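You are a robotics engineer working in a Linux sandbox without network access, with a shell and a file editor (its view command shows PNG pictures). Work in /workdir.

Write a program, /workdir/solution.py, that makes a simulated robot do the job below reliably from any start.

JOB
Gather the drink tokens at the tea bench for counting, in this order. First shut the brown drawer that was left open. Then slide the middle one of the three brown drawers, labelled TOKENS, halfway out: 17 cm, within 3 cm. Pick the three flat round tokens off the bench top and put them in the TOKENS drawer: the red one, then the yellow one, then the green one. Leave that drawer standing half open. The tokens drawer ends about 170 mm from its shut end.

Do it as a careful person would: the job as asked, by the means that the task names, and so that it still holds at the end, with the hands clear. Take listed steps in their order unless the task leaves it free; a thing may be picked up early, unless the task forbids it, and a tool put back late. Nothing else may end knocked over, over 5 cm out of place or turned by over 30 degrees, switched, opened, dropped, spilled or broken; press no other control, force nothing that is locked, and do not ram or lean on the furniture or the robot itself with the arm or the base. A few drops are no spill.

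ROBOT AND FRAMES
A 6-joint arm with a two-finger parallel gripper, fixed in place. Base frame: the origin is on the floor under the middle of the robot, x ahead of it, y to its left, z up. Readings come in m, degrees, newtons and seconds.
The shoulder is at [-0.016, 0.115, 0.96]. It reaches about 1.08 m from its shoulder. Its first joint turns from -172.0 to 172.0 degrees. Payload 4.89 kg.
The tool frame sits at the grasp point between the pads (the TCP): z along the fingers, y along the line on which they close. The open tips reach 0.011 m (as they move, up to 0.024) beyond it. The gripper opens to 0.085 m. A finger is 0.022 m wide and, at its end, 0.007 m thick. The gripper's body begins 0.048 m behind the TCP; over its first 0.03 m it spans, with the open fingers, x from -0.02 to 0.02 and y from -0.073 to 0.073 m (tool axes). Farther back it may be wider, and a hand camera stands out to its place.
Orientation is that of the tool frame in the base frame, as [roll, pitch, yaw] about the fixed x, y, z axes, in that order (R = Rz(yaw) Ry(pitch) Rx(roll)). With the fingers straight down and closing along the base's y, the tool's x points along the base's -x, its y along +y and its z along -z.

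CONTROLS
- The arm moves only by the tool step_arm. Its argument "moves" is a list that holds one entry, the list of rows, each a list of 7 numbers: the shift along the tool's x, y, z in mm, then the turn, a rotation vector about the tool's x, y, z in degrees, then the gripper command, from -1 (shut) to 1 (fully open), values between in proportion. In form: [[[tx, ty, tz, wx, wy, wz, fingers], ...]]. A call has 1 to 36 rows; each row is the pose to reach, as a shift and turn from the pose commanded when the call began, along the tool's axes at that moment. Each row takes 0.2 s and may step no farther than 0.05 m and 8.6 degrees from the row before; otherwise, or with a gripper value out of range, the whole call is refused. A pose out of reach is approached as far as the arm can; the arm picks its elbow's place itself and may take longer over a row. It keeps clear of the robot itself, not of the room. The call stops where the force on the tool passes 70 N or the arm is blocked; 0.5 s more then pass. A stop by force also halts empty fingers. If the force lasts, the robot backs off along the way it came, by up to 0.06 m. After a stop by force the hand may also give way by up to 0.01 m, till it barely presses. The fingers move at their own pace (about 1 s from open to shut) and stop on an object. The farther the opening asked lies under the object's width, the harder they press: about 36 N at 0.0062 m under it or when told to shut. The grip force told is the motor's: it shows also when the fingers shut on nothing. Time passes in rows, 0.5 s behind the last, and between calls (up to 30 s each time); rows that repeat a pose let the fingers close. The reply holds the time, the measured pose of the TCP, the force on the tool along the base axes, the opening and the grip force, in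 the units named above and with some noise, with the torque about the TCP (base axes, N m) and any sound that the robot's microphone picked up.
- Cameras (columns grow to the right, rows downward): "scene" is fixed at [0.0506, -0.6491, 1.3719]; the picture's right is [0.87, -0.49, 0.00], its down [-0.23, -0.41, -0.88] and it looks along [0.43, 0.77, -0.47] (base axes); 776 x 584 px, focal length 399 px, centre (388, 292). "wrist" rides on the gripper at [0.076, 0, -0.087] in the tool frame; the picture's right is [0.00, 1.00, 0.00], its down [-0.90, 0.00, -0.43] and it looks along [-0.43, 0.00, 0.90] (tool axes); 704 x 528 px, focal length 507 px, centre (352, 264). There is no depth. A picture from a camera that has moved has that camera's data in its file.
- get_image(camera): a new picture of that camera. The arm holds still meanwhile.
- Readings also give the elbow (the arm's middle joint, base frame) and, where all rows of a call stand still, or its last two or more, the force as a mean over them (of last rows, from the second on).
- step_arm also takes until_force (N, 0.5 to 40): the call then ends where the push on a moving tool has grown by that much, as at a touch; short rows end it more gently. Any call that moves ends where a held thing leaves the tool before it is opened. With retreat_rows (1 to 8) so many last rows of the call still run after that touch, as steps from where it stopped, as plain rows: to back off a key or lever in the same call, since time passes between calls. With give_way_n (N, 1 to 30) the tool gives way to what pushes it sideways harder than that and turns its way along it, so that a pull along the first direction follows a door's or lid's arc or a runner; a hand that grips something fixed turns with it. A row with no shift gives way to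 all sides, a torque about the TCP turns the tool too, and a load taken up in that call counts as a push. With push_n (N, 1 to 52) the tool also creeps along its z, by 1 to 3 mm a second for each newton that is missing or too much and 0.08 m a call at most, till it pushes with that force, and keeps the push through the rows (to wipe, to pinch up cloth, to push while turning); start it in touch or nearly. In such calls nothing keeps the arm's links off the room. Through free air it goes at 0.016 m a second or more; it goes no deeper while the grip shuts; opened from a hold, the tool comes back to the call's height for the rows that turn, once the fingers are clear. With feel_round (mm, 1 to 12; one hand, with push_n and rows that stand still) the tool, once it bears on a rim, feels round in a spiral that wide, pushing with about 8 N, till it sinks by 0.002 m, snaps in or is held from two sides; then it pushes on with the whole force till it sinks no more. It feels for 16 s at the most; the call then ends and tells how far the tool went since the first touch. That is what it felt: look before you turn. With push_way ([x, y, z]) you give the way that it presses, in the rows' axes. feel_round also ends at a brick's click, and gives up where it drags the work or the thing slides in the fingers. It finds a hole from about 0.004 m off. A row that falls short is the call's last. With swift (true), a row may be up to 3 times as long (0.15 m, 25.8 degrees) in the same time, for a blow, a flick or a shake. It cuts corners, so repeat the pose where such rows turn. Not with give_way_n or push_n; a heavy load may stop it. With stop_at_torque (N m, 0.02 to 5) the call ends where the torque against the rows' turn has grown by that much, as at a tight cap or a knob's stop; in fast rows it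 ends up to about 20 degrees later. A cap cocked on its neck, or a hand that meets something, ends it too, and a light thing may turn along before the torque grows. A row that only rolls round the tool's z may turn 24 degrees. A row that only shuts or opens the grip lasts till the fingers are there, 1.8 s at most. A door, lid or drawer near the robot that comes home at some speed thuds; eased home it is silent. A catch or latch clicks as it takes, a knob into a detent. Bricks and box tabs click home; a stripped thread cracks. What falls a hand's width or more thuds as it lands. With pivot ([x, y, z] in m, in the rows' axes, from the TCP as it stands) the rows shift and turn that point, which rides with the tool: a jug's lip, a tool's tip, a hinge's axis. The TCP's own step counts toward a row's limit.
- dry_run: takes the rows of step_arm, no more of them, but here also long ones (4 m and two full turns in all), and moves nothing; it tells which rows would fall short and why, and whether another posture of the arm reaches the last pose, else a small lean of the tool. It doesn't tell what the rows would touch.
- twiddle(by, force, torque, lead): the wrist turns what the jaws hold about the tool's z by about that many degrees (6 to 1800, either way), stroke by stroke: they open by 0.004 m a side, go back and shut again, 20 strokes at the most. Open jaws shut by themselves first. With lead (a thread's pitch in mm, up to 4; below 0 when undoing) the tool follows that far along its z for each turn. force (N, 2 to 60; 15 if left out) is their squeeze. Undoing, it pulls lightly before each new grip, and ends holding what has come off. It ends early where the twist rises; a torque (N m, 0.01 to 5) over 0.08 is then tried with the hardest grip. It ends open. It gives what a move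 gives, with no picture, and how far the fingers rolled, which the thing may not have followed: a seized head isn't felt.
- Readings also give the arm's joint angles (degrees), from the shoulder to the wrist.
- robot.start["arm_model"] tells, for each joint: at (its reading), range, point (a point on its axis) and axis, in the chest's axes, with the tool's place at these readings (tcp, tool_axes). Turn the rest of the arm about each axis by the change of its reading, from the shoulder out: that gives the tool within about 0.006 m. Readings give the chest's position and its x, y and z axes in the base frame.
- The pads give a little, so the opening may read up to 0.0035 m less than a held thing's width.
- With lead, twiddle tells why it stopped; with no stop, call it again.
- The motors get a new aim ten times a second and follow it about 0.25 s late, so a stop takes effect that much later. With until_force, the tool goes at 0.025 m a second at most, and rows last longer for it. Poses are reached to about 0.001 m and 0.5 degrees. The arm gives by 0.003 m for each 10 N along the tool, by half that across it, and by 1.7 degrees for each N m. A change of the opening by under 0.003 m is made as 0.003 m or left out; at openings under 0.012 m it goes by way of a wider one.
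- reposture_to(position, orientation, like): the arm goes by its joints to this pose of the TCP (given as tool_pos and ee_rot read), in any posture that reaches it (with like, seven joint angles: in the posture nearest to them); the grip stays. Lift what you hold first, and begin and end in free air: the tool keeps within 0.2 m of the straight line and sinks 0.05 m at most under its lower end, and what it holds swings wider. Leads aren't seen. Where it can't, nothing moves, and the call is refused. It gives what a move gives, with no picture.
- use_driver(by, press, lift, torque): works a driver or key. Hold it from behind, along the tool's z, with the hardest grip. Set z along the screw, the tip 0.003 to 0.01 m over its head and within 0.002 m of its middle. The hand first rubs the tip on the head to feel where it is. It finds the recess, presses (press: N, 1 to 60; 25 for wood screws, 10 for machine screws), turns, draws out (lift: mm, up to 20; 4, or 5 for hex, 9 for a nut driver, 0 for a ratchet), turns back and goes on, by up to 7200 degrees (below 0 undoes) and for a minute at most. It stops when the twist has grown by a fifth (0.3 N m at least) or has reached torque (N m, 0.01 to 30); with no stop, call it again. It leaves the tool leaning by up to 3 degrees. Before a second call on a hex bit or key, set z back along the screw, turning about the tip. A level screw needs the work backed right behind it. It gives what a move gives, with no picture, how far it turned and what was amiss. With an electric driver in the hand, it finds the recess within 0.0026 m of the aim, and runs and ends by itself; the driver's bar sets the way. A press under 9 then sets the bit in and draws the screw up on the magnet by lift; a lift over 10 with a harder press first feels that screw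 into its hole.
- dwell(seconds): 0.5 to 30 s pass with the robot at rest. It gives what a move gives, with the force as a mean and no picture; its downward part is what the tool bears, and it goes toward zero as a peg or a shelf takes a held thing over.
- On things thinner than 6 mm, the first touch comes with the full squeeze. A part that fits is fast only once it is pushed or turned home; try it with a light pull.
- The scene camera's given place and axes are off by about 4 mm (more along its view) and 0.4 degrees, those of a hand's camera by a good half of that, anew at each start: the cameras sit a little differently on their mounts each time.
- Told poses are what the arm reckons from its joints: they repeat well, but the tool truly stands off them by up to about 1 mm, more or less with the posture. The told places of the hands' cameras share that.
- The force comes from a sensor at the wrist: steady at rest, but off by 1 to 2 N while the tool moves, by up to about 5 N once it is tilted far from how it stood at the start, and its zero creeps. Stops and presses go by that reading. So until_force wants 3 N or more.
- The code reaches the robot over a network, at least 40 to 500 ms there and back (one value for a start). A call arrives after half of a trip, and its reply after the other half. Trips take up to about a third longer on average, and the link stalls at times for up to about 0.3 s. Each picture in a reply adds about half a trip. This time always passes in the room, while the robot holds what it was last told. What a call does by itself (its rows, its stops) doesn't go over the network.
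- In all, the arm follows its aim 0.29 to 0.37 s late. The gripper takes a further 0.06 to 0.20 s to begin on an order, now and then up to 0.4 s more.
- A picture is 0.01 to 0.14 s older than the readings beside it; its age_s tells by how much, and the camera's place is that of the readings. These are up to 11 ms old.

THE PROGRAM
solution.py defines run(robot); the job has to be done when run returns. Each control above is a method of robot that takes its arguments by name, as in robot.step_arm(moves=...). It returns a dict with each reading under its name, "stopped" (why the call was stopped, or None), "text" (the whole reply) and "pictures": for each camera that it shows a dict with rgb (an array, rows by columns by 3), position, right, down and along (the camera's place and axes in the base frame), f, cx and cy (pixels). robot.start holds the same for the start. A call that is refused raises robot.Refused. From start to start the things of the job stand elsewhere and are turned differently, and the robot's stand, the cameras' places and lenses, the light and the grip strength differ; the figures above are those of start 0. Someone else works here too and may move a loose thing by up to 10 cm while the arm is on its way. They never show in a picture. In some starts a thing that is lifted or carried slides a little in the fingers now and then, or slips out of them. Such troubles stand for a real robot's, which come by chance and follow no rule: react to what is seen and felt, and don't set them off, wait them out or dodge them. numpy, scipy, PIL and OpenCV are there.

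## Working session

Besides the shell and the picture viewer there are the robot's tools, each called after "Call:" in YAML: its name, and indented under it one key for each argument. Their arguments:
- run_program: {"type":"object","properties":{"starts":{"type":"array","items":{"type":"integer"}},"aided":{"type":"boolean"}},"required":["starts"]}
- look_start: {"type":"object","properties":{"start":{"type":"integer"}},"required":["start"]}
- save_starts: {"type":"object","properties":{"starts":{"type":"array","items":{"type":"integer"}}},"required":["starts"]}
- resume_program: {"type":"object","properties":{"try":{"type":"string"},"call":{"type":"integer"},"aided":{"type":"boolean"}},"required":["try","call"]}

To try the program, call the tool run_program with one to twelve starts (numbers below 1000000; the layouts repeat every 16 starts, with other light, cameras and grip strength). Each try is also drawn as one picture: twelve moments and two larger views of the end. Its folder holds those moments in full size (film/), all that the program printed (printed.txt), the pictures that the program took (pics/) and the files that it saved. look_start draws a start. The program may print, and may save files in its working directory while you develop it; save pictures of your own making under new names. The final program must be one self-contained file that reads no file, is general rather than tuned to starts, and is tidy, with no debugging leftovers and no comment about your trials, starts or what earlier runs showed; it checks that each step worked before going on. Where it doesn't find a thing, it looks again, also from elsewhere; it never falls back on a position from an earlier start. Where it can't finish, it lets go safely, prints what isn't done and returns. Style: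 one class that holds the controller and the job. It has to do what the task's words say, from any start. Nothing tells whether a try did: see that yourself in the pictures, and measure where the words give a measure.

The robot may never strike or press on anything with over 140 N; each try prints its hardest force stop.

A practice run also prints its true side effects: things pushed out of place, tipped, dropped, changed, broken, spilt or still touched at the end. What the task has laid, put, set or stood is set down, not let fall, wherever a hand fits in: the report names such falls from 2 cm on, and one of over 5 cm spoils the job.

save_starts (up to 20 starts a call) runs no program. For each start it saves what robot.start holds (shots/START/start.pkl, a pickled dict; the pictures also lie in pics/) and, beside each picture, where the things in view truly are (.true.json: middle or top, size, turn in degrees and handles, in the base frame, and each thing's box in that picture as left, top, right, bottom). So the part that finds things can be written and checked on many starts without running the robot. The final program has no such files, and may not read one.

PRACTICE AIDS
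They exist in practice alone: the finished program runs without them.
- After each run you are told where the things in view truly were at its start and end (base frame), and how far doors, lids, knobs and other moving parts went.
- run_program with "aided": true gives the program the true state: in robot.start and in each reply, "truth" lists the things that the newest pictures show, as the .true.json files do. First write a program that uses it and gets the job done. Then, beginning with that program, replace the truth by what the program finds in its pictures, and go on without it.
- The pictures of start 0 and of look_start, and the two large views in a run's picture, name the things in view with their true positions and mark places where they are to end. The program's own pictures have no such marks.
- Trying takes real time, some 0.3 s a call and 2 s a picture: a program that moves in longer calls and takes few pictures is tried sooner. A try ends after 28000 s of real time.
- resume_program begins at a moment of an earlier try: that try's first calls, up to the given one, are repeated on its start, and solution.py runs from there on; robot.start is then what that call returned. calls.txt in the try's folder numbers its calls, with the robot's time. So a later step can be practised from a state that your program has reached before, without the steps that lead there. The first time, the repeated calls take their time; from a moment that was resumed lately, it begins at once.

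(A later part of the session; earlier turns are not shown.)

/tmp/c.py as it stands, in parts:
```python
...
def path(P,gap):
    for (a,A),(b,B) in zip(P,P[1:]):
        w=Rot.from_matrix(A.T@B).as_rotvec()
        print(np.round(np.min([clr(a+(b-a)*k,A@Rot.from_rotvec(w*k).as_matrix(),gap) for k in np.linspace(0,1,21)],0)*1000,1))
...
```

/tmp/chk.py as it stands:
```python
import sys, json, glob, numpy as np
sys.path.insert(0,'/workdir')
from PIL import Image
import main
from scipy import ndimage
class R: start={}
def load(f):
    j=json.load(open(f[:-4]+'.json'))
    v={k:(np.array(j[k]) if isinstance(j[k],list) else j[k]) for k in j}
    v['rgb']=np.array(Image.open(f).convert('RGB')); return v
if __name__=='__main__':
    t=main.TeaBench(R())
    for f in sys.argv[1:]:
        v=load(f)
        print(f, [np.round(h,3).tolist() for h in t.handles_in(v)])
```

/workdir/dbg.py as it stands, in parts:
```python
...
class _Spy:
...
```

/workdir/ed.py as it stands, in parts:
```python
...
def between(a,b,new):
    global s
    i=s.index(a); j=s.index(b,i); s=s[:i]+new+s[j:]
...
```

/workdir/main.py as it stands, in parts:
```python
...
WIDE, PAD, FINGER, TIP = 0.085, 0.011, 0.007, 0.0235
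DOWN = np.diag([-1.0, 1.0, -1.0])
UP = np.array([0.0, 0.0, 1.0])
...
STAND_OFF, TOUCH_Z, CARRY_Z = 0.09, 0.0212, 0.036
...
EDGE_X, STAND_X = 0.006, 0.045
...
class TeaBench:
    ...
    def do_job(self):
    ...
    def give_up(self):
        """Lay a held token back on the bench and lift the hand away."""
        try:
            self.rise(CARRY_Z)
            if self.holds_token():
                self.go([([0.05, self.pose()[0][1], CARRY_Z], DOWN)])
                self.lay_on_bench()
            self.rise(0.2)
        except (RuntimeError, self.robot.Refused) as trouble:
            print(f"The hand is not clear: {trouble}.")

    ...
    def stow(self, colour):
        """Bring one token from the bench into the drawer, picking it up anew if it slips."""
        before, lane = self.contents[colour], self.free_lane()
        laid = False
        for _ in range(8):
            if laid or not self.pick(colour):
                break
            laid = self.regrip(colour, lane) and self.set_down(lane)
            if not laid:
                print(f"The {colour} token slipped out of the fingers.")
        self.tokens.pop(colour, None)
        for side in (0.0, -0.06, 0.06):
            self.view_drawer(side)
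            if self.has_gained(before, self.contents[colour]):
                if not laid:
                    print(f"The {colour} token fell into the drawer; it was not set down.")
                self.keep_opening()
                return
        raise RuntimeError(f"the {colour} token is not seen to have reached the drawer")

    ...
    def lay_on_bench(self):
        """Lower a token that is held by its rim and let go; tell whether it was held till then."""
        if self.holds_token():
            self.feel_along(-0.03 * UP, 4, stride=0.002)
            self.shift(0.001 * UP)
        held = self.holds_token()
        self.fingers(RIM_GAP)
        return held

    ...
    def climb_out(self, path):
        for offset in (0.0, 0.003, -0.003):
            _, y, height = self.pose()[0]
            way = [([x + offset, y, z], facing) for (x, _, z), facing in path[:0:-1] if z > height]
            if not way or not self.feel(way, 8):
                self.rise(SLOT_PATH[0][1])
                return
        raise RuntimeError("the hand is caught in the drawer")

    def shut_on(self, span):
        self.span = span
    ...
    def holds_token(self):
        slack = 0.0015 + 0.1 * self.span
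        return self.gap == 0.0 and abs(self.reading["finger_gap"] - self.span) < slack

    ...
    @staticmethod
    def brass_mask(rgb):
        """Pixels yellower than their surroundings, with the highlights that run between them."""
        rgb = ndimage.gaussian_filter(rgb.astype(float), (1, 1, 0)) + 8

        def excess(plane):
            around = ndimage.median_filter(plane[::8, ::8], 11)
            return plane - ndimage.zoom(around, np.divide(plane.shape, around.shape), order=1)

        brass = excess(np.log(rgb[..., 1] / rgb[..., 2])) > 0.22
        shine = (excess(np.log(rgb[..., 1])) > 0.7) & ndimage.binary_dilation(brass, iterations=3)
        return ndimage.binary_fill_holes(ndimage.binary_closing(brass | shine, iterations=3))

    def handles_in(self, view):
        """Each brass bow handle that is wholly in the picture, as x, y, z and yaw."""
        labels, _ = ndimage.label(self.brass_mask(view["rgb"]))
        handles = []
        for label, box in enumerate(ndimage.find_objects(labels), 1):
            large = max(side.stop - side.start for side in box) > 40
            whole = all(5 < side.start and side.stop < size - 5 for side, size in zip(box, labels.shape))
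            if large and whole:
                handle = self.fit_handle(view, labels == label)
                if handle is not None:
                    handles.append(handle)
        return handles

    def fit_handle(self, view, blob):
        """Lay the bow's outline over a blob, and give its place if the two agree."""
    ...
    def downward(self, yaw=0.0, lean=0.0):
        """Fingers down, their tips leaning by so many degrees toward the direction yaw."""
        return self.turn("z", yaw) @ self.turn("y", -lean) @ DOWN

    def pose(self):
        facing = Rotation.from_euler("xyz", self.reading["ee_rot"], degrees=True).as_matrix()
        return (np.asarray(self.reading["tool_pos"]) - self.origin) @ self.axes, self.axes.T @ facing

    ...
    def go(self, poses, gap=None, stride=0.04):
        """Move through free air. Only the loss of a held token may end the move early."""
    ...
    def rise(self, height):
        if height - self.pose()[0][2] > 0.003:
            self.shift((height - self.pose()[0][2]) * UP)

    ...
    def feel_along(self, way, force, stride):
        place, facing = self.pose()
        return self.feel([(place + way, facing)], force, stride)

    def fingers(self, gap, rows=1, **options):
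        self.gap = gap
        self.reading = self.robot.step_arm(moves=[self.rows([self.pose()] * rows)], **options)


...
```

View /tmp/m.png

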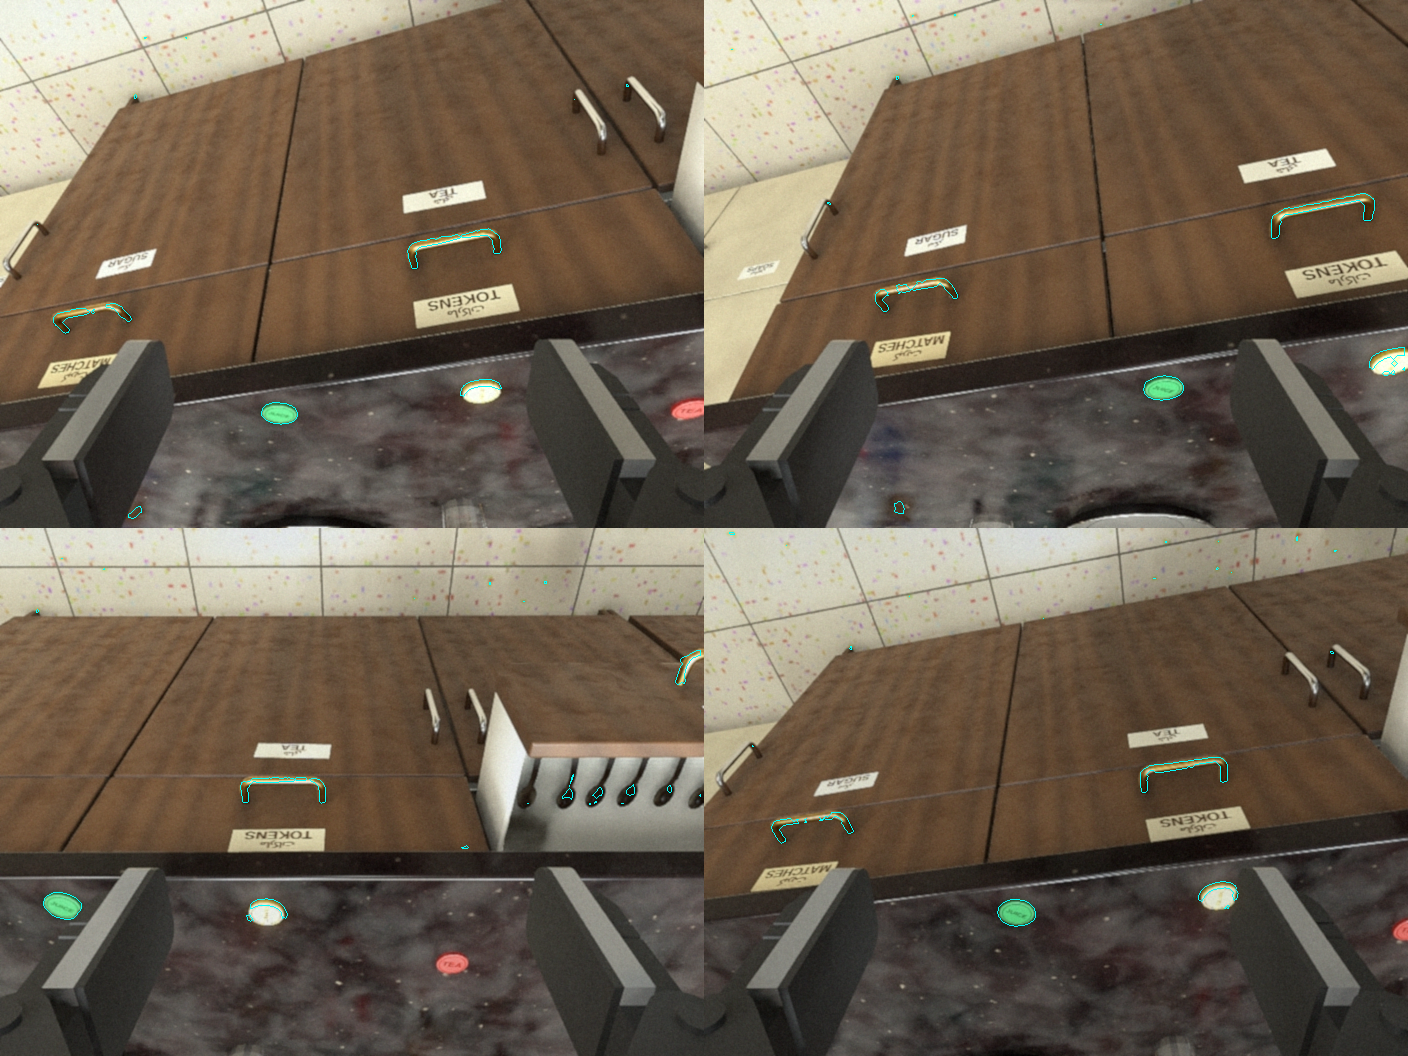

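```bash
cd /workdir; nproc; cat > /tmp/ev.py <<'E'
import sys; sys.path.insert(0,'/tmp')
from chk import *
from multiprocessing import Pool
import pickle
class T(main.TeaBench):
    level=0.22
    def brass_mask(self, rgb):
        rgb = ndimage.gaussian_filter(rgb.astype(float), (1, 1, 0)) + 8
        def excess(plane):
            around = ndimage.median_filter(plane[::8, ::8], 11)
            return plane - ndimage.zoom(around, np.divide(plane.shape, around.shape), order=1)
        brass = excess(np.log(rgb[..., 1] / rgb[..., 2])) > self.level
        shine = (excess(np.log(rgb[..., 1])) > 0.7) & ndimage.binary_dilation(brass, iterations=3)
        return ndimage.binary_fill_holes(ndimage.binary_closing(brass | shine, iterations=3))
def work(f):
    t=T(R()); v=load(f); out={}
    for l in (0.3,0.22,0.16,0.11):
        t.level=l; out[l]=t.handles_in(v)
    return f,out
if __name__=='__main__':
    fs=[]
    for d in sorted(glob.glob('runs/011_*')+glob.glob('runs/017_*')+glob.glob('runs/014_*')):
        p=sorted(glob.glob(d+'/pics/*wrist.png'))[1:]
        fs+=p[:10] if d.endswith('017_start37') else p[:5]
    with Pool(4) as P: res=P.map(work,fs)
    pickle.dump(res,open('/tmp/ev.pkl','wb'))
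E
time OMP_NUM_THREADS=1 python3 /tmp/ev.py; cat > /tmp/ev2.py <<'E'
import pickle, numpy as np, collections
res=pickle.load(open('/tmp/ev.pkl','rb'))
by=collections.defaultdict(list)
for f,o in res: by[f.split('/')[1]].append(o)
for d,os_ in by.items():
    allh=[h for o in os_ for l in o for h in o[l]]
    groups=[]
    for h in sorted(allh,key=lambda h:h[1]):
        g=next((g for g in groups if np.linalg.norm(g[0][:3]-h[:3])<0.06),None)
        if g is None: groups.append([h])
        else: g.append(h)
    cs=[np.median(g,axis=0) for g in groups]
    s=d+' '
    for l in (0.3,0.22,0.16,0.11):
        s+=f' | {l}: '+' '.join(str(sum(np.linalg.norm(h[:3]-c[:3])<0.06 for o in os_ for h in o[l])) for c in cs)
        s+=' e%.0f'%(1000*max([min(np.linalg.norm(h[:3]-c[:3]) for c in cs) for o in os_ for h in o[l]]+[0]))
    print(s)
E
python3 /tmp/ev2.py
```

```text
2
011_start16  | 0.3: 0 1 2 e10 | 0.22: 2 3 2 e9 | 0.16: 2 3 2 e3 | 0.11: 2 3 2 e8
011_start17  | 0.3: 1 1 1 1 e19 | 0.22: 2 0 3 2 e9 | 0.16: 2 0 3 2 e3 | 0.11: 2 0 3 2 e10
011_start19  | 0.3: 1 2 2 e14 | 0.22: 2 4 2 e7 | 0.16: 2 4 2 e2 | 0.11: 2 4 2 e10
011_start20  | 0.3: 0 1 0 3 e8 | 0.22: 2 0 3 3 e10 | 0.16: 2 0 3 3 e3 | 0.11: 2 0 3 3 e11
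011_start21  | 0.3: 0 2 2 e10 | 0.22: 2 4 2 e10 | 0.16: 2 4 2 e6 | 0.11: 2 4 2 e11
011_start22  | 0.3: 0 1 2 e15 | 0.22: 1 3 2 e11 | 0.16: 1 3 2 e9 | 0.11: 1 3 2 e14
011_start23  | 0.3: 2 4 2 e12 | 0.22: 2 4 2 e4 | 0.16: 2 4 2 e4 | 0.11: 2 4 2 e11
011_start24  | 0.3: 0 0 2 e8 | 0.22: 1 3 3 e7 | 0.16: 2 3 3 e5 | 0.11: 2 3 3 e15
011_start25  | 0.3: 0 2 1 e13 | 0.22: 1 4 2 e13 | 0.16: 1 4 2 e5 | 0.11: 1 4 2 e9
011_start26  | 0.3: 1 3 2 e14 | 0.22: 2 4 2 e8 | 0.16: 2 4 2 e9 | 0.11: 2 4 2 e14
011_start27  | 0.3: 1 4 3 e17 | 0.22: 1 4 3 e5 | 0.16: 1 4 3 e4 | 0.11: 1 4 2 e12
011_start31  | 0.3: 0 3 2 e12 | 0.22: 1 3 2 e5 | 0.16: 1 3 2 e8 | 0.11: 1 3 2 e15
014_start17  | 0.3: 1 2 1 e18 | 0.22: 2 3 2 e9 | 0.16: 2 3 2 e5 | 0.11: 2 3 2 e11
014_start2  | 0.3: 2 3 2 e15 | 0.22: 2 3 2 e5 | 0.16: 2 3 2 e6 | 0.11: 2 3 2 e12
014_start25  | 0.3: 0 2 1 e15 | 0.22: 1 4 2 e9 | 0.16: 1 4 2 e4 | 0.11: 1 4 2 e12
014_start26  | 0.3: 1 2 2 e16 | 0.22: 2 4 2 e9 | 0.16: 2 4 2 e8 | 0.11: 2 4 2 e12
014_start27  | 0.3: 1 4 3 e17 | 0.22: 1 4 3 e8 | 0.16: 1 4 3 e8 | 0.11: 1 4 2 e15
014_start7  | 0.3: 2 3 2 e14 | 0.22: 2 4 2 e9 | 0.16: 2 4 2 e7 | 0.11: 2 4 2 e13
017_start32  | 0.3: 0 0 1 e10 | 0.22: 0 3 2 e11 | 0.16: 2 3 2 e5 | 0.11: 2 3 2 e11
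017_start33  | 0.3: 2 2 2 e18 | 0.22: 2 3 2 e10 | 0.16: 2 3 2 e3 | 0.11: 2 3 2 e10
017_start34  | 0.3: 2 3 2 e20 | 0.22: 2 3 2 e7 | 0.16: 2 3 2 e6 | 0.11: 2 3 2 e14
017_start35  | 0.3: 2 4 2 e12 | 0.22: 2 4 2 e8 | 0.16: 2 4 2 e9 | 0.11: 2 4 2 e13
017_start36  | 0.3: 1 3 3 e17 | 0.22: 2 3 3 e6 | 0.16: 2 3 3 e7 | 0.11: 2 3 3 e17
017_start37  | 0.3: 0 0 0 e0 | 0.22: 1 5 3 e9 | 0.16: 4 6 4 e5 | 0.11: 4 6 4 e12
017_start40  | 0.3: 2 3 3 e22 | 0.22: 2 3 3 e12 | 0.16: 2 3 3 e13 | 0.11: 2 3 3 e20
017_start42  | 0.3: 1 4 2 e19 | 0.22: 2 4 2 e8 | 0.16: 2 4 2 e9 | 0.11: 2 4 2 e16
017_start44  | 0.3: 2 1 4 3 e23 | 0.22: 2 2 4 3 e10 | 0.16: 2 2 4 3 e7 | 0.11: 1 2 4 3 e16
017_start45  | 0.3: 2 4 2 e14 | 0.22: 2 4 2 e10 | 0.16: 2 4 2 e13 | 0.11: 2 4 2 e26
017_start46  | 0.3: 1 4 2 e16 | 0.22: 1 4 2 e9 | 0.16: 1 4 2 e9 | 0.11: 1 4 2 e16
017_start47  | 0.3: 1 3 2 e11 | 0.22: 1 3 2 e4 | 0.16: 1 3 2 e7 | 0.11: 1 3 2 e12
real	1m2.814s
user	2m1.973s
sys	0m2.029s
```

```bash
cd /workdir; cat > /tmp/ev3.py <<'E'
import sys; sys.path.insert(0,'/tmp')
from ev import *
def work(a):
    f,who=a
    t=T(R()); v=load(f); out={}
    for l in (0.22,0.17):
        t.level=l; out[l]=t.handles_in(v)
    return f,who,out
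if __name__=='__main__':
    fs=[]
    for d in sorted(glob.glob('runs/017_*')):
        p=sorted(glob.glob(d+'/pics/*wrist.png'))[1:]
        whos=[l.split()[1] for l in open(d+'/log.txt') if l.strip().startswith('pic')]
        assert len(p)==len(whos),(d,len(p),len(whos))
        fs+=[(f,w) for f,w in zip(p,whos) if 'sight_handle' in w or 'view_drawer' in w]
    with Pool(2) as P: res=P.map(work,fs)
    for f,w,o in res:
        a,b=o[0.22],o[0.17]
        print(f[5:16],f[-13:-10],w[-18:],len(a),len(b), [np.round((y-x)[:3]*1000,1).tolist() for x in a for y in b if np.linalg.norm(x[:3]-y[:3])<0.05])
E
OMP_NUM_THREADS=1 python3 /tmp/ev3.py; python3 - <<'E'
import pickle, numpy as np
for f,o in pickle.load(open('/tmp/ev.pkl','rb')):
    if '017_start44' in f: print(f,[np.round(h,3).tolist() for h in o[0.16]])
E
```

```text
017_start32 038 le<approach_handle 1 1 [[-0.6, -0.1, 0.5]]
017_start32 047 e<shut_open_drawer 1 1 [[-0.8, 0.3, 0.7]]
017_start32 052 le<approach_handle 1 1 [[-0.7, -0.1, 0.5]]
017_start32 065 open_tokens_drawer 1 1 [[-0.2, 0.1, -0.4]]
017_start32 115 r<view_drawer<stow 1 1 [[-0.2, -0.1, -0.5]]
017_start32 158 r<view_drawer<stow 1 1 [[-0.1, -0.1, 0.0]]
017_start32 200 r<view_drawer<stow 1 1 [[-0.1, -0.1, 0.1]]
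017_start33 020 le<approach_handle 1 1 [[-0.3, 0.0, 0.2]]
017_start33 029 e<shut_open_drawer 1 1 [[-0.6, 0.1, 0.4]]
017_start33 034 le<approach_handle 1 1 [[-0.3, -0.0, 0.2]]
017_start33 048 open_tokens_drawer 1 1 [[0.3, -0.1, 1.7]]
017_start33 098 r<view_drawer<stow 1 1 [[-0.0, 0.1, 1.0]]
017_start33 142 r<view_drawer<stow 1 1 [[0.0, 0.2, 0.5]]
017_start33 184 r<view_drawer<stow 1 1 [[0.1, -0.1, 1.0]]
017_start34 021 le<approach_handle 2 1 [[-0.5, 0.4, 0.4]]
017_start34 030 e<shut_open_drawer 1 1 [[-0.3, 0.1, 0.3]]
017_start34 036 le<approach_handle 1 1 [[-0.7, -0.0, 0.5]]
017_start34 049 open_tokens_drawer 1 1 [[0.1, -0.1, 1.3]]
017_start34 103 r<view_drawer<stow 1 1 [[0.2, -0.1, 1.4]]
017_start34 146 r<view_drawer<stow 1 0 []
017_start34 188 r<view_drawer<stow 1 0 []
017_start35 023 le<approach_handle 1 1 [[-1.0, 0.2, 0.9]]
017_start35 033 e<shut_open_drawer 1 1 [[-0.1, 0.2, 0.1]]
017_start35 038 le<approach_handle 1 1 [[-0.4, -0.3, 0.3]]
017_start35 051 open_tokens_drawer 1 1 [[-0.0, 0.2, 1.0]]
017_start35 102 r<view_drawer<stow 1 1 [[0.1, -0.1, 1.2]]
017_start35 146 r<view_drawer<stow 1 1 [[0.0, -0.1, 0.5]]
017_start35 188 r<view_drawer<stow 1 1 [[0.1, 0.2, 0.6]]
017_start36 022 le<approach_handle 2 1 [[-0.5, 0.1, 0.4]]
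017_start36 032 e<shut_open_drawer 1 1 [[-0.6, 0.2, 0.4]]
017_start36 037 le<approach_handle 1 1 [[-0.5, -0.1, 0.2]]
017_start36 050 open_tokens_drawer 1 1 [[0.1, -0.0, 1.2]]
017_start36 100 r<view_drawer<stow 1 1 [[-0.1, -0.1, 0.1]]
017_start36 143 r<view_drawer<stow 1 1 [[0.0, -0.1, 1.2]]
017_start36 185 r<view_drawer<stow 1 1 [[0.0, -0.1, 1.2]]
017_start37 039 le<approach_handle 1 1 [[-0.9, 0.3, 0.9]]
017_start37 048 e<shut_open_drawer 1 1 [[-0.6, 0.4, 0.4]]
017_start37 053 le<approach_handle 1 1 [[-0.3, -0.2, 0.3]]
017_start37 067 open_tokens_drawer 1 1 [[-0.1, 0.1, -0.4]]
017_start37 135 r<view_drawer<stow 1 1 [[0.3, 0.1, 1.3]]
017_start37 178 r<view_drawer<stow 1 1 [[-0.2, -0.3, -0.1]]
017_start37 219 r<view_drawer<stow 1 1 [[0.2, -0.3, 1.1]]
017_start40 021 le<approach_handle 2 1 [[-0.6, 0.3, 0.5]]
017_start40 030 e<shut_open_drawer 1 1 [[-0.7, -0.0, 0.4]]
017_start40 035 le<approach_handle 1 1 [[-0.3, -0.1, 0.2]]
017_start40 049 open_tokens_drawer 1 1 [[-0.0, -0.1, 0.2]]
017_start40 107 r<view_drawer<stow 1 1 [[0.0, 0.0, 0.2]]
017_start40 150 r<view_drawer<stow 1 1 [[-0.1, -0.1, 0.1]]
017_start40 192 r<view_drawer<stow 1 1 [[-0.1, -0.1, -0.0]]
017_start42 021 le<approach_handle 1 1 [[-0.5, 0.1, 0.5]]
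017_start42 030 e<shut_open_drawer 1 1 [[-0.5, 0.2, 0.5]]
017_start42 035 le<approach_handle 1 1 [[-0.5, -0.1, 0.3]]
017_start42 048 open_tokens_drawer 1 1 [[-0.1, -0.1, 0.0]]
017_start42 102 r<view_drawer<stow 1 1 [[0.0, 0.2, 0.8]]
017_start42 146 r<view_drawer<stow 1 1 [[0.1, 0.1, 1.4]]
017_start42 188 r<view_drawer<stow 1 1 [[-0.3, -0.1, -0.3]]
017_start44 021 le<approach_handle 1 1 [[-0.4, 0.4, 0.5]]
017_start44 030 e<shut_open_drawer 1 1 [[-0.9, 0.3, 0.6]]
017_start44 035 le<approach_handle 1 1 [[-0.1, 0.3, -0.1]]
017_start44 049 open_tokens_drawer 1 0 []
017_start44 098 r<view_drawer<stow 1 1 [[-0.2, 0.1, -0.8]]
017_start44 142 r<view_drawer<stow 1 0 []
017_start44 184 r<view_drawer<stow 1 0 []
017_start45 021 le<approach_handle 2 1 [[-0.6, 0.4, 0.7]]
017_start45 030 e<shut_open_drawer 1 1 [[-0.5, 0.2, 0.2]]
017_start45 037 le<approach_handle 1 1 [[-0.4, -0.1, 0.3]]
017_start45 050 open_tokens_drawer 1 1 [[-0.1, -0.1, 0.1]]
017_start45 102 r<view_drawer<stow 1 1 [[-0.1, 0.1, -0.0]]
017_start45 146 r<view_drawer<stow 1 1 [[-0.2, 0.1, 0.0]]
017_start45 188 r<view_drawer<stow 1 1 [[-0.1, 0.0, 0.7]]
017_start46 020 le<approach_handle 1 1 [[-0.5, 0.2, 0.4]]
017_start46 029 e<shut_open_drawer 1 1 [[-0.3, -0.0, 0.2]]
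017_start46 034 le<approach_handle 1 1 [[-0.4, -0.3, 0.3]]
017_start46 047 open_tokens_drawer 1 1 [[-0.2, 0.1, -0.3]]
017_start46 103 r<view_drawer<stow 1 1 [[0.1, 0.1, 1.6]]
017_start46 146 r<view_drawer<stow 1 1 [[-0.1, 0.1, 0.5]]
017_start46 188 r<view_drawer<stow 1 1 [[0.0, 0.1, 0.5]]
017_start47 021 le<approach_handle 1 1 [[-0.5, 0.3, 0.5]]
017_start47 030 e<shut_open_drawer 1 1 [[-0.5, -0.2, 0.5]]
017_start47 035 le<approach_handle 1 1 [[-0.7, 0.1, 0.3]]
017_start47 049 open_tokens_drawer 1 1 [[0.0, -0.2, 0.5]]
017_start47 120 r<view_drawer<stow 1 1 [[0.1, -0.2, 0.7]]
017_start47 164 r<view_drawer<stow 1 1 [[0.3, -0.0, 1.5]]
017_start47 215 r<view_drawer<stow 1 1 [[0.0, 0.0, -0.0]]
runs/017_start44/pics/003_wrist.png [[0.601, 0.224, 0.761, -0.083]]
runs/017_start44/pics/007_wrist.png [[0.604, 0.224, 0.758, -0.006], [0.751, -0.226, 0.76, 0.739]]
runs/017_start44/pics/010_wrist.png [[0.602, 0.222, 0.761, -0.968], [0.754, -0.228, 0.757, 1.607]]
runs/017_start44/pics/013_wrist.png [[0.756, -0.228, 0.757, -0.321], [0.741, -0.665, 0.768, -0.977]]
runs/017_start44/pics/017_wrist.png [[0.752, -0.229, 0.76, 0.225], [0.771, -0.69, 0.744, -0.143]]
```

```bash
cd /workdir; cat ed.py; cp main.py main_017.py; python3 - <<'E'
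import re
s=open('main.py').read()
def sub(a,b):
    global s
    assert s.count(a)==1,(s.count(a),a)
    s=s.replace(a,b)
sub('''    def brass_mask(rgb):
        """Pixels yellower than their surroundings, with the highlights that run between them."""
''','''    def brass_masks(rgb):
        """Pixels yellower than their surroundings, at several levels, with the highlights between."""
''')
sub('''        brass = excess(np.log(rgb[..., 1] / rgb[..., 2])) > 0.22
        shine = (excess(np.log(rgb[..., 1])) > 0.7) & ndimage.binary_dilation(brass, iterations=3)
        return ndimage.binary_fill_holes(ndimage.binary_closing(brass | shine, iterations=3))
''','''        yellow, bright = excess(np.log(rgb[..., 1] / rgb[..., 2])), excess(np.log(rgb[..., 1])) > 0.7
        for level in (0.22, 0.16, 0.11, 0.30):
            brass = yellow > level
            shine = bright & ndimage.binary_dilation(brass, iterations=3)
            yield ndimage.binary_fill_holes(ndimage.binary_closing(brass | shine, iterations=3))
''')
sub('''        labels, _ = ndimage.label(self.brass_mask(view["rgb"]))
        handles = []
        for label, box in enumerate(ndimage.find_objects(labels), 1):
            large = max(side.stop - side.start for side in box) > 40
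            whole = all(5 < side.start and side.stop < size - 5 for side, size in zip(box, labels.shape))
            if large and whole:
                handle = self.fit_handle(view, labels == label)
                if handle is not None:
                    handles.append(handle)
        return handles
''','''        handles, claimed = [], np.zeros(view["rgb"].shape[:2], bool)
        for mask in self.brass_masks(view["rgb"]):
            labels, _ = ndimage.label(mask)
            for label, box in enumerate(ndimage.find_objects(labels), 1):
                large = max(side.stop - side.start for side in box) > 40
                whole = all(5 < side.start and side.stop < size - 5 for side, size in zip(box, mask.shape))
                if large and whole and not claimed[labels == label].any():
                    handle = self.fit_handle(view, labels == label)
                    if handle is not None:
                        handles.append(handle)
                        claimed |= labels == label
        return handles
''')
sub('''            self.rise(CARRY_Z)
            if self.holds_token():
                self.go([([0.05, self.pose()[0][1], CARRY_Z], DOWN)])
                self.lay_on_bench()
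            self.rise(0.2)
''','''            _, y, height = self.pose()[0]
            if height < 0.06 and self.feel_along((0.06 - height) * UP, 15, stride=0.01):
                raise RuntimeError("something is in its way")
            if self.holds_token():
                self.go([([STAND_X, y, 0.06], self.downward(90))])
                self.lay_on_bench()
            self.rise(0.2)
''')
sub('''        """Lower a token that is held by its rim and let go; tell whether it was held till then."""
        if self.holds_token():
            self.feel_along(-0.03 * UP, 4, stride=0.002)
''','''        """Lower the token till it touches and let go; tell whether it was held till then."""
        if self.holds_token():
            self.feel_along((TIP - 0.02 - self.pose()[0][2]) * UP, 4, stride=0.002)
''')
sub('''print(f"The {colour} token slipped out of the fingers.")''','''print(f"The {colour} token was lost from the fingers; looking for it again.")''')
open('main.py','w').write(s)
E
cat > /tmp/ev4.py <<'E'
import sys; sys.path.insert(0,'/tmp')
from chk import *
import time, main_017
from multiprocessing import Pool
def work(a):
    f,who=a
    v=load(f); t0=time.time(); n=main.TeaBench(R()).handles_in(v); dt=time.time()-t0
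    return f,who,main_017.TeaBench(R()).handles_in(v),n,dt
if __name__=='__main__':
    fs=[]
    for d in sorted(glob.glob('runs/017_*')):
        p=sorted(glob.glob(d+'/pics/*wrist.png'))[1:]
        whos=[l.split()[1] for l in open(d+'/log.txt') if l.strip().startswith('pic')]
        fs+=[(f,w) for f,w in zip(p,whos) if 'token<sight_token' not in w]
    with Pool(2) as P: res=P.map(work,fs)
    print(len(res),'max time',max(r[-1] for r in res))
    for f,w,a,b,dt in res:
        if len(a)!=len(b): print(f[5:16],f[-13:-10],w[-18:],len(a),len(b), [np.round(y,3).tolist() for y in b[len(a):]])
E
OMP_NUM_THREADS=1 python3 /tmp/ev4.py
```

```text
s=open('/workdir/main.py').read()
def sub(a,b):
    global s
    assert s.count(a)==1,(s.count(a),a)
    s=s.replace(a,b)
def between(a,b,new):
    global s
    i=s.index(a); j=s.index(b,i); s=s[:i]+new+s[j:]
def save(): open('/workdir/main.py','w').write(s)
154 max time 2.884430408477783
017_start32 013 find_drawers 1 2 [[0.698, -0.58, 0.76, 1.577]]
017_start32 017 find_drawers 0 1 [[0.7, -0.581, 0.758, -0.06]]
017_start32 023 find_drawers 1 2 [[0.699, -0.581, 0.759, 0.637]]
017_start37 014 find_drawers 1 2 [[0.651, -0.629, 0.763, 0.243]]
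017_start37 017 find_drawers 1 2 [[0.652, -0.63, 0.762, 0.646]]
017_start37 024 find_drawers 1 2 [[0.655, -0.631, 0.76, 0.025]]
017_start37 028 find_drawers 0 1 [[0.652, -0.178, 0.759, 0.595]]
017_start37 035 find_drawers 0 1 [[0.5, 0.274, 0.764, 0.191]]
017_start47 021 le<approach_handle 1 2 [[1.804, -0.629, 0.94, -23.719]]
```

```bash
cd /workdir; cat > force1.py <<'E'


class Forced(Logged):
    """Practice only: makes the rarely used branches run."""
    skip = 0
    short = True
    def plan_grasp(self, token):
        self.skip = self.want if np.linalg.norm(token[:2] - [0.05, 0]) > 0.115 else 0
        try:
            return super().plan_grasp(token)
        finally:
            self.skip = 0
    def in_reach(self, poses):
        if self.skip:
            self.skip -= 1
            return False
        return super().in_reach(poses)
    def stow(self, colour):
        self.want = {'red': 1, 'yellow': 2, 'green': 3}[colour]
        super().stow(colour)
    def adjust_opening(self, facing):
        global OPENING
        if self.short:
            self.short = False; OPENING = 0.165
        super().adjust_opening(facing)
        OPENING = 0.188
    def set_down(self, lane):
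        global SLOT_PATH
        keep = SLOT_PATH
        d = {1: -0.009, 2: 0.009, 3: 0}[self.want]
        SLOT_PATH = keep[:2] + tuple((x + d, z) for x, z in keep[2:])
        try:
            return super().set_down(lane)
        finally:
            SLOT_PATH = keep
def run(robot):
    spy = _Spy(robot); spy.job = Forced(spy); spy.job.do_job()
E
cat main.py dbg.py force1.py > solution.py; python3 -c "import solution"
```

```text
(no output)
```

Call:
run_program:
  starts: [5,12]
  aided: true

```text
start 5: the program ran to its end; ended at 330 s after 211 calls; force stops 0; side effects: none; picture: runs/018_start5/film.png
truly, at the start (base frame, m): spoons drawer middle [0.678, 0.271, 0.764], slid to 0.15 (shut 0.0, open 0.336); tokens drawer middle [0.828, -0.18, 0.764], slid to 0.0 (shut 0.0, open 0.336); drink token middle [0.764, 0.002, 0.922], turned 79.0 degrees; drink token middle [0.685, -0.18, 0.922], turned -8.0 degrees; drink token middle [0.674, -0.365, 0.922], turned 50.0 degrees
truly, at the end (base frame, m): spoons drawer middle [0.828, 0.271, 0.764], slid to -0.0 (shut 0.0, open 0.336); tokens drawer middle [0.64, -0.18, 0.764], slid to 0.1885 (shut 0.0, open 0.336); drink token middle [0.548, -0.079, 0.727], turned 130.0 degrees; inside of the tokens drawer top [0.685, -0.18, 0.725], turned 0.0 degrees; drink token middle [0.563, -0.144, 0.727], turned 68.0 degrees; drink token middle [0.556, -0.249, 0.727], turned 127.0 degrees; drink token middle [0.586, -0.172, 0.727], turned 1.0 degrees; drink token middle [0.582, -0.21, 0.727], turned -102.0 degrees; drink token middle [0.629, -0.171, 0.727], turned -106.0 degrees; drink token middle [0.628, -0.213, 0.727], turned 139.0 degrees; drink token middle [0.584, -0.102,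 0.727], turned -178.0 degrees; drink token middle [0.583, -0.277, 0.727], turned -54.0 degrees; drink token middle [0.626, -0.1, 0.727], turned 146.0 degrees; drink token middle [0.668, -0.166, 0.727], turned -119.0 degrees; drink token middle [0.669, -0.211, 0.727], turned 174.0 degrees; drink token middle [0.625, -0.277, 0.727], turned -104.0 degrees
truly, parts that move: spoons drawer slides from 0 (shut) to 336 (open) mm: 150 at the start, -0 to 150 on the way, -0 at the end; tokens drawer slides from 0 (shut) to 336 (open) mm: 0 at the start, 0 to 195.3 on the way, 188.5 at the end; coffee cupboard door turns from 0 (shut) to 110 (open) degrees: 0 at the start, 0 to 0 on the way, 0 at the end; tea cupboard door turns from 0 (shut) to 110 (open) degrees: 0 at the start, 0 to 0 on the way, 0 at the end; matches drawer slides from 0 (shut) to 336 (open) mm: 0 at the start, 0 to 0 on the way, 0 at the end
Done. The TOKENS drawer stands 189 mm open.

start 12: the program ran to its end; ended at 423 s after 210 calls; force stops 0; side effects: none; picture: runs/018_start12/film.png
truly, at the start (base frame, m): spoons drawer middle [0.778, 0.221, 0.764], slid to 0.15 (shut 0.0, open 0.336); tokens drawer middle [0.928, -0.23, 0.764], slid to 0.0 (shut 0.0, open 0.336); drink token middle [0.838, -0.081, 0.922], turned -168.0 degrees; drink token middle [0.807, -0.234, 0.922], turned -176.0 degrees; drink token middle [0.786, -0.382, 0.922], turned -16.0 degrees
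truly, at the end (base frame, m): spoons drawer middle [0.928, 0.221, 0.764], slid to -0.0 (shut 0.0, open 0.336); tokens drawer middle [0.739, -0.23, 0.764], slid to 0.1891 (shut 0.0, open 0.336); drink token middle [0.647, -0.133, 0.727], turned -75.0 degrees; inside of the tokens drawer top [0.784, -0.23, 0.725], turned 0.0 degrees; drink token middle [0.661, -0.187, 0.727], turned -107.0 degrees; drink token middle [0.65, -0.304, 0.727], turned 70.0 degrees; drink token middle [0.686, -0.224, 0.727], turned 1.0 degrees; drink token middle [0.682, -0.26, 0.727], turned -102.0 degrees; drink token middle [0.728, -0.221, 0.727], turned -106.0 degrees; drink token middle [0.728, -0.263, 0.727], turned 139.0 degrees; drink token middle [0.684, -0.152, 0.727], turned -178.0 degrees; drink token middle [0.682, -0.328, 0.727], turned -54.0 degrees; drink token middle [0.726, -0.15, 0.727], turned 146.0 degrees; drink token middle [0.767, -0.216, 0.727], turned -119.0 degrees; drink token middle [0.768, -0.261, 0.727], turned 174.0 degrees; drink token middle [0.725, -0.327, 0.727], turned -104.0 degrees
truly, parts that move: spoons drawer slides from 0 (shut) to 336 (open) mm: 150 at the start, -0 to 150 on the way, -0 at the end; tokens drawer slides from 0 (shut) to 336 (open) mm: 0 at the start, 0 to 194.8 on the way, 189.1 at the end; coffee cupboard door turns from 0 (shut) to 110 (open) degrees: 0 at the start, 0 to 0 on the way, 0 at the end; tea cupboard door turns from 0 (shut) to 110 (open) degrees: 0 at the start, 0 to 0 on the way, 0 at the end; matches drawer slides from 0 (shut) to 336 (open) mm: 0 at the start, 0 to 0 on the way, 0 at the end
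Done. The TOKENS drawer stands 189 mm open.
```

```bash
cd /workdir; for s in 5 12; do echo == $s; grep -v "^ *pic" runs/018_start$s/log.txt | grep -E "pinch|bring_nearer|set_down|climb|adjust|opening|dry|token " | sed -E "s/stopped in row/STOP/; s/: the force on the tool changed//; s/\{'until_force': ([0-9]+)\}/uf\1/" | cut -c1-150 | head -75; done | head -110
```

```text
== 5
  48.3 grip_handle<adjust_opening<adjust_opening 1 uf10 [5.3, -3.9, -153.0] [124.5, -18.2, 114.2] F [-1.1, -1.8, 0.3] gap 0.0323 
  50.7 fingers<grip_handle<adjust_opening 6 {'give_way_n': 4} [5.6, -3.9, -152.7] [124.1, -17.7, 114.8] F [-1.2, -1.7, 3.1] gap 0.0097 
  54.3 slide<adjust_opening<adjust_opening 14  [-160.1, -3.4, -152.9] [124.1, -17.6, 114.8] F [1.1, -4.5, -0.5] gap 0.0097 
  55.7 fingers<leave_handle<adjust_opening 1  [-159.5, -2.9, -152.7] [124.2, -18.1, 114.8] F [-2.1, -1.0, 0.0] gap 0.0323 
  57.0 leave_handle<adjust_opening<adjust_opening 3  [-215.5, -44.6, -108.1] [124.1, -18.1, 114.6] F [-1.2, -1.1, -0.1] gap 0.0323 
         opening 0.1657 bias 0.002384472696753681 origin [0.6402, -0.18, 0.9183] yaw 0.04 lane 0.067
  68.7 approach_handle<keep_opening<open_tokens_drawer 19  [-217.1, -45.0, -109.9] [123.7, -17.8, 114.8] F [-0.9, -1.9, -0.1] gap 0.0319 
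  73.4 grip_handle<adjust_opening<adjust_opening 9 uf10 [-161.8, -3.8, -153.5] [124.4, -17.7, 114.1] F [-1.5, -1.6, -0.1] gap 0.0315 
  75.9 fingers<grip_handle<adjust_opening 6 {'give_way_n': 4} [-160.6, -3.5, -152.5] [124.5, -17.5, 114.3] F [-1.7, -1.7, -0.1] gap 0.0097 
  77.0 slide<adjust_opening<adjust_opening 2  [-182.8, -3.3, -152.7] [124.4, -17.3, 114.4] F [0.7, -2.5, 0.0] gap 0.0097 
  78.3 fingers<leave_handle<adjust_opening 1  [-182.8, -3.4, -152.7] [124.5, -17.9, 114.3] F [-0.9, -1.4, 0.1] gap 0.0323 
  79.7 leave_handle<adjust_opening<adjust_opening 3  [-238.9, -43.9, -109.3] [124.4, -17.8, 114.2] F [-1.4, -1.4, -0.3] gap 0.0323 
  84.9 view_drawer<view_drawer<keep_opening 14  [-79.6, -0.1, 101.0] [179.9, -9.6, 179.9] F [0.0, 0.4, 0.3] gap 0.0853 
         opening 0.1888 bias 0.002384472696753681 origin [0.6402, -0.18, 0.9183] yaw 0.04 lane 0.097
         token red [129.3, 185.2] [0.7694, 0.0053, 0.9203]
         token red [129.5, 183.6] [0.7696, 0.0037, 0.9203]
         token red [128.0, 183.4] [0.7681, 0.0035, 0.9203]
  92.7 pinch<pick<stow 1  [132.1, 182.8, 33.9] [179.8, 12.2, -179.6] F [-0.4, -0.1, 0.3] gap 0.0525 
  94.9 pinch<pick<stow 12 uf4 [132.3, 183.0, 24.0] [179.9, 12.2, -179.6] F [-0.7, 0.4, 0.7] gap 0.0525 STOP 8 
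         token red [128.3, 183.2] [0.7684, 0.0033, 0.9203]
  96.0 pinch<pick<stow 1  [132.2, 182.8, 25.3] [179.8, 12.2, -179.6] F [-0.6, 0.2, 0.3] gap 0.0525 
  97.3 fingers<shut_on<pinch 1  [131.9, 182.5, 27.0] [-180.0, 12.4, -180.0] F [0.4, -1.9, 3.0] gap 0.0313 
  98.4 pinch<pick<stow 2  [132.0, 182.8, 34.5] [179.9, 12.2, 180.0] F [-0.7, -0.1, -0.5] gap 0.0313 
 100.5 bring_nearer<pick<stow 7  [83.2, 72.9, 35.6] [-179.9, 12.0, -179.9] F [-0.3, 0.5, 0.0] gap 0.0313 
 102.5 lay_on_bench<bring_nearer<pick 17 uf4 [83.0, 73.2, 27.3] [-179.9, 11.9, -179.9] F [-0.4, -0.3, 0.8] gap 0.0313 STOP 7 
 103.4 lay_on_bench<bring_nearer<pick 1  [83.1, 73.2, 28.2] [-179.9, 11.9, -179.9] F [-0.4, -0.2, 0.2] gap 0.0313 
 104.7 fingers<lay_on_bench<bring_nearer 1  [83.2, 73.1, 28.2] [-179.9, 11.9, -179.9] F [-0.2, -0.2, 0.3] gap 0.0521 
         token red [78.1, 74.6] [0.7183, -0.1054, 0.9203]
         token red [77.4, 74.8] [0.7176, -0.1052, 0.9203]
 109.8 pinch<pick<stow 1  [77.5, 75.1, 31.9] [-179.9, 0.0, 171.6] F [0.0, -0.1, 0.6] gap 0.0521 
 111.9 pinch<pick<stow 12 uf4 [77.5, 75.2, 22.4] [-179.9, 0.0, 171.6] F [-0.1, -0.2, 0.9] gap 0.0521 STOP 8 
         token red [77.6, 74.6] [0.7178, -0.1054, 0.9203]
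 113.0 pinch<pick<stow 1  [77.5, 75.1, 22.2] [-179.9, 0.0, 171.6] F [0.2, 0.1, 0.3] gap 0.0521 
 114.7 fingers<shut_on<pinch 1  [77.7, 74.9, 24.2] [-180.0, 0.0, 171.6] F [-1.8, 0.9, 4.9] gap 0.0315 
 116.0 pinch<pick<stow 3  [77.5, 74.8, 34.5] [-180.0, 0.1, 171.6] F [-0.1, 0.1, 0.1] gap 0.0315 
 142.3 rise<set_down<set_down 1  [45.0, 95.0, 41.5] [-180.0, 0.1, -90.1] F [-0.2, -0.2, -0.1] gap 0.004 
 145.0 set_down<set_down<stow 10  [-81.4, 96.9, -60.1] [172.6, -5.2, -124.6] F [-0.1, 0.3, 0.3] gap 0.004 
 148.5 set_down<set_down<stow 8 uf5 [-82.9, 97.1, -129.7] [172.6, -5.2, -124.6] F [0.0, 0.4, 0.7] gap 0.004 
 151.0 set_down<set_down<stow 17 uf3 [-82.8, 97.5, -151.6] [172.6, -5.2, -124.6] F [-0.3, 0.4, 0.5] gap 0.004 STOP 10
 152.3 fingers<tip_over<set_down 1  [-82.5, 97.5, -151.5] [172.5, -5.2, -124.6] F [1.0, -0.2, 0.8] gap 0.012 
 154.4 tip_over<set_down<set_down 7 uf8 [-89.2, 117.2, -148.7] [172.6, -5.2, -124.6] F [0.2, 0.0, 0.0] gap 0.012 
 158.7 climb_out<set_down<set_down 10 uf8 [-81.0, 117.2, -60.5] [172.7, -5.2, -124.6] F [-0.1, 0.4, 0.0] gap 0.012 
 160.0 rise<climb_out<set_down 3  [-81.0, 116.9, 42.3] [172.7, -5.1, -124.6] F [0.0, 0.1, -0.2] gap 0.012 
         opening 0.1952 bias 0.002384472696753681 origin [0.6402, -0.18, 0.9195] yaw 0.04 lane 0.034
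 169.4 approach_handle<keep_opening<stow 19  [-246.1, -43.7, -110.0] [123.9, -18.1, 114.7] F [-1.1, -1.6, 0.0] gap 0.0315 
 174.2 grip_handle<adjust_opening<adjust_opening 9 uf10 [-191.0, -4.9, -153.5] [124.1, -18.0, 114.2] F [-1.5, -1.8, 0.2] gap 0.0315 
 176.7 fingers<grip_handle<adjust_opening 6 {'give_way_n': 4} [-190.8, -5.0, -153.3] [124.3, -17.6, 114.5] F [-1.7, -1.5, 1.9] gap 0.0097 
 177.6 slide<adjust_opening<adjust_opening 1  [-184.4, -5.0, -153.1] [124.4, -17.6, 114.5] F [-3.1, -3.9, 0.2] gap 0.0097 
 178.9 fingers<leave_handle<adjust_opening 1  [-183.5, -4.4, -153.2] [124.4, -17.6, 114.0] F [-1.7, -1.9, 0.2] gap 0.0323 
 180.2 leave_handle<adjust_opening<adjust_opening 3  [-240.1, -45.2, -109.5] [124.3, -17.9, 114.0] F [-0.8, -1.7, -0.4] gap 0.0323 
 185.4 view_drawer<view_drawer<keep_opening 14  [-79.7, -0.1, 101.0] [-180.0, -9.6, -179.7] F [0.2, 0.5, 0.1] gap 0.0853 
         opening 0.1886 bias 0.002384472696753681 origin [0.6402, -0.18, 0.9195] yaw 0.04 lane 0.035
         token yellow [48.2, 0.9] [0.6885, -0.1791, 0.9215]
         token yellow [47.2, 1.1] [0.6874, -0.1789, 0.9215]
 191.3 pinch<pick<stow 1  [46.6, 1.9, 32.7] [180.0, 0.3, 165.5] F [0.0, 0.2, 0.3] gap 0.0525 
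 193.7 pinch<pick<stow 12 uf4 [46.4, 1.6, 21.1] [180.0, 0.3, 165.5] F [0.5, 0.1, 1.8] gap 0.0525 STOP 9 
         token yellow [47.1, 1.4] [0.6873, -0.1785, 0.9215]
 194.9 pinch<pick<stow 1  [46.2, 1.6, 22.2] [180.0, 0.3, 165.5] F [0.0, 0.3, 0.6] gap 0.0525 
 196.4 fingers<shut_on<pinch 1  [47.0, 1.1, 24.3] [-180.0, 0.1, 165.5] F [-1.9, -0.7, 3.0] gap 0.0313 
 197.7 pinch<pick<stow 3  [46.8, 1.0, 34.9] [-180.0, 0.2, 165.5] F [-0.1, 0.3, -0.4] gap 0.0313 
 224.0 rise<set_down<set_down 1  [45.5, 35.2, 41.7] [179.8, -0.1, -89.7] F [-0.1, 0.3, 0.0] gap 0.004 
 226.7 set_down<set_down<stow 10  [-81.1, 35.2, -60.2] [172.7, -5.0, -124.8] F [0.1, 0.2, 1.1] gap 0.004 
 230.2 set_down<set_down<stow 8 uf5 [-64.5, 35.1, -129.6] [172.7, -5.0, -124.8] F [-0.1, 0.4, 0.8] gap 0.004 
 233.8 set_down<set_down<stow 17 uf3 [-64.4, 35.2, -167.7] [172.7, -5.0, -124.8] F [0.4, 0.4, 1.0] gap 0.004 STOP 15
 234.9 fingers<tip_over<set_down 1  [-65.0, 36.1, -167.7] [172.7, -5.0, -124.8] F [0.1, 0.1, 0.3] gap 0.012 
 237.6 tip_over<set_down<set_down 10 uf8 [-70.7, 55.9, -148.0] [172.7, -5.0, -124.8] F [0.4, -0.2, 0.2] gap 0.012 
 241.9 climb_out<set_down<set_down 10 uf8 [-81.1, 56.2, -60.3] [172.5, -5.4, -124.3] F [0.1, 0.5, 0.0] gap 0.012 
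 243.2 rise<climb_out<set_down 3  [-81.0, 55.4, 41.9] [172.5, -5.4, -124.3] F [0.1, -0.3, 0.4] gap 0.012 
         opening 0.1883 bias 0.002384472696753681 origin [0.6402, -0.18, 0.9194] yaw 0.04 lane -0.073
         token green [39.8, -186.0] [0.6801, -0.366, 0.9214]
         token green [38.5, -185.8] [0.6788, -0.3658, 0.9214]
 253.6 pinch<pick<stow 1  [35.4, -184.5, 33.6] [179.8, 32.4, 151.5] F [-0.7, 0.5, 0.1] gap 0.0525 
 255.8 pinch<pick<stow 12 uf4 [35.3, -184.4, 24.0] [179.9, 32.3, 151.5] F [-0.4, 0.2, 0.7] gap 0.0525 STOP 8 
         token green [39.9, -187.1] [0.6803, -0.367, 0.9214]
 257.0 pinch<pick<stow 1  [35.2, -184.4, 24.8] [179.8, 32.3, 151.5] F [-1.0, 0.4, -0.4] gap 0.0525 
== 12
  60.8 grip_handle<adjust_opening<adjust_opening 1 uf10 [4.7, -4.4, -153.5] [124.2, -18.0, 114.4] F [0.6, 1.1, -0.6] gap 0.0324 
  63.7 fingers<grip_handle<adjust_opening 6 {'give_way_n': 4} [3.8, -4.3, -154.7] [124.1, -17.6, 115.0] F [-3.0, 1.6, -0.5] gap 0.0096 
  67.6 slide<adjust_opening<adjust_opening 14  [-159.5, -4.3, -154.7] [123.8, -17.5, 115.0] F [2.4, -4.7, -0.9] gap 0.0096 
  69.7 fingers<leave_handle<adjust_opening 1  [-159.7, -4.3, -154.7] [123.9, -17.5, 114.9] F [0.2, 1.4, -0.5] gap 0.0324 
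  71.4 leave_handle<adjust_opening<adjust_opening 3  [-216.5, -44.7, -110.5] [124.0, -17.8, 114.6] F [0.8, 1.8, -0.7] gap 0.0324 
         opening 0.1633 bias -0.0012909988849349463 origin [0.7403, -0.2322, 0.9217] yaw -0.0 lane 0.066
  84.8 approach_handle<keep_opening<open_tokens_drawer 19  [-214.8, -46.2, -109.6] [123.9, -17.7, 114.7] F [0.8, 0.7, 0.2] gap 0.032 
  90.5 grip_handle<adjust_opening<adjust_opening 9 uf10 [-158.3, -4.1, -154.6] [124.1, -17.8, 114.2] F [0.0, 1.1, -0.1] gap 0.0316 
  93.3 fingers<grip_handle<adjust_opening 6 {'give_way_n': 4} [-158.8, -4.1, -155.2] [124.7, -17.7, 114.4] F [-0.1, 0.5, -0.7] gap 0.0096 
  95.0 slide<adjust_opening<adjust_opening 3  [-182.5, -4.1, -155.1] [124.6, -17.6, 114.4] F [2.3, -2.1, -0.5] gap 0.0096 
  96.9 fingers<leave_handle<adjust_opening 1  [-183.6, -3.6, -154.3] [124.2, -17.9, 114.5] F [0.7, 1.4, -0.8] gap 0.0324 
  98.6 leave_handle<adjust_opening<adjust_opening 3  [-239.3, -44.4, -110.2] [124.2, -17.8, 114.4] F [0.3, 1.1, -0.9] gap 0.0324 
 104.7 view_drawer<view_drawer<keep_opening 14  [-79.6, -0.9, 100.0] [-179.9, -10.1, -179.7] F [0.3, 0.0, 0.4] gap 0.0852 
         opening 0.1874 bias -0.0012909988849349463 origin [0.7403, -0.2322, 0.9217] yaw -0.0 lane 0.096
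         token red [97.1, 152.6] [0.8374, -0.0796, 0.9237]
         token red [97.9, 151.8] [0.8383, -0.0804, 0.9237]
         token red [97.8, 151.4] [0.8382, -0.0808, 0.9237]
 117.3 pinch<pick<stow 1  [101.4, 150.2, 33.6] [180.0, 11.8, 174.6] F [0.7, -0.2, 0.3] gap 0.0524 
 120.2 pinch<pick<stow 12 uf4 [101.2, 150.3, 20.3] [180.0, 11.8, 174.6] F [0.5, -0.1, 1.0] gap 0.0524 STOP 10
         token red [97.7, 151.7] [0.8381, -0.0805, 0.9237]
 122.3 pinch<pick<stow 1  [101.3, 150.3, 21.7] [-179.9, 11.8, 174.6] F [0.4, -0.1, -0.4] gap 0.0524 
 124.2 fingers<shut_on<pinch 1  [101.8, 150.4, 23.5] [180.0, 11.9, 174.6] F [-0.7, 0.4, 2.3] gap 0.0316 
 125.9 pinch<pick<stow 3  [101.3, 150.5, 34.3] [180.0, 11.9, 174.6] F [0.5, 0.3, -0.1] gap 0.0316 
 128.2 bring_nearer<pick<stow 6  [63.0, 36.9, 35.4] [180.0, 11.9, 174.6] F [0.3, 0.3, -0.4] gap 0.0316 
 131.0 lay_on_bench<bring_nearer<pick 16 uf4 [62.8, 37.1, 23.5] [180.0, 11.9, 174.6] F [0.5, 0.1, 0.5] gap 0.0316 STOP 9 
 132.3 lay_on_bench<bring_nearer<pick 1  [62.7, 37.2, 24.4] [180.0, 11.9, 174.6] F [0.5, 0.1, -0.2] gap 0.0316 
 134.0 fingers<lay_on_bench<bring_nearer 1  [62.7, 37.2, 24.4] [180.0, 11.9, 174.6] F [0.3, 0.2, 0.0] gap 0.052 
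         token red [60.4, 35.3] [0.8007, -0.1969, 0.9237]
         token red [60.0, 36.8] [0.8003, -0.1954, 0.9237]
 144.1 pinch<pick<stow 1  [59.5, 36.9, 32.2] [-179.9, 0.4, 135.9] F [0.4, 0.0, 0.3] gap 0.052 
 147.0 pinch<pick<stow 12 uf4 [59.8, 37.0, 18.7] [-179.9, 0.4, 135.9] F [0.2, -0.4, 0.9] gap 0.052 STOP 10
         token red [60.1, 36.8] [0.8004, -0.1954, 0.9237]
 149.1 pinch<pick<stow 1  [59.8, 36.9, 22.8] [-179.9, 0.4, 135.9] F [0.0, -0.4, 0.1] gap 0.052 
```

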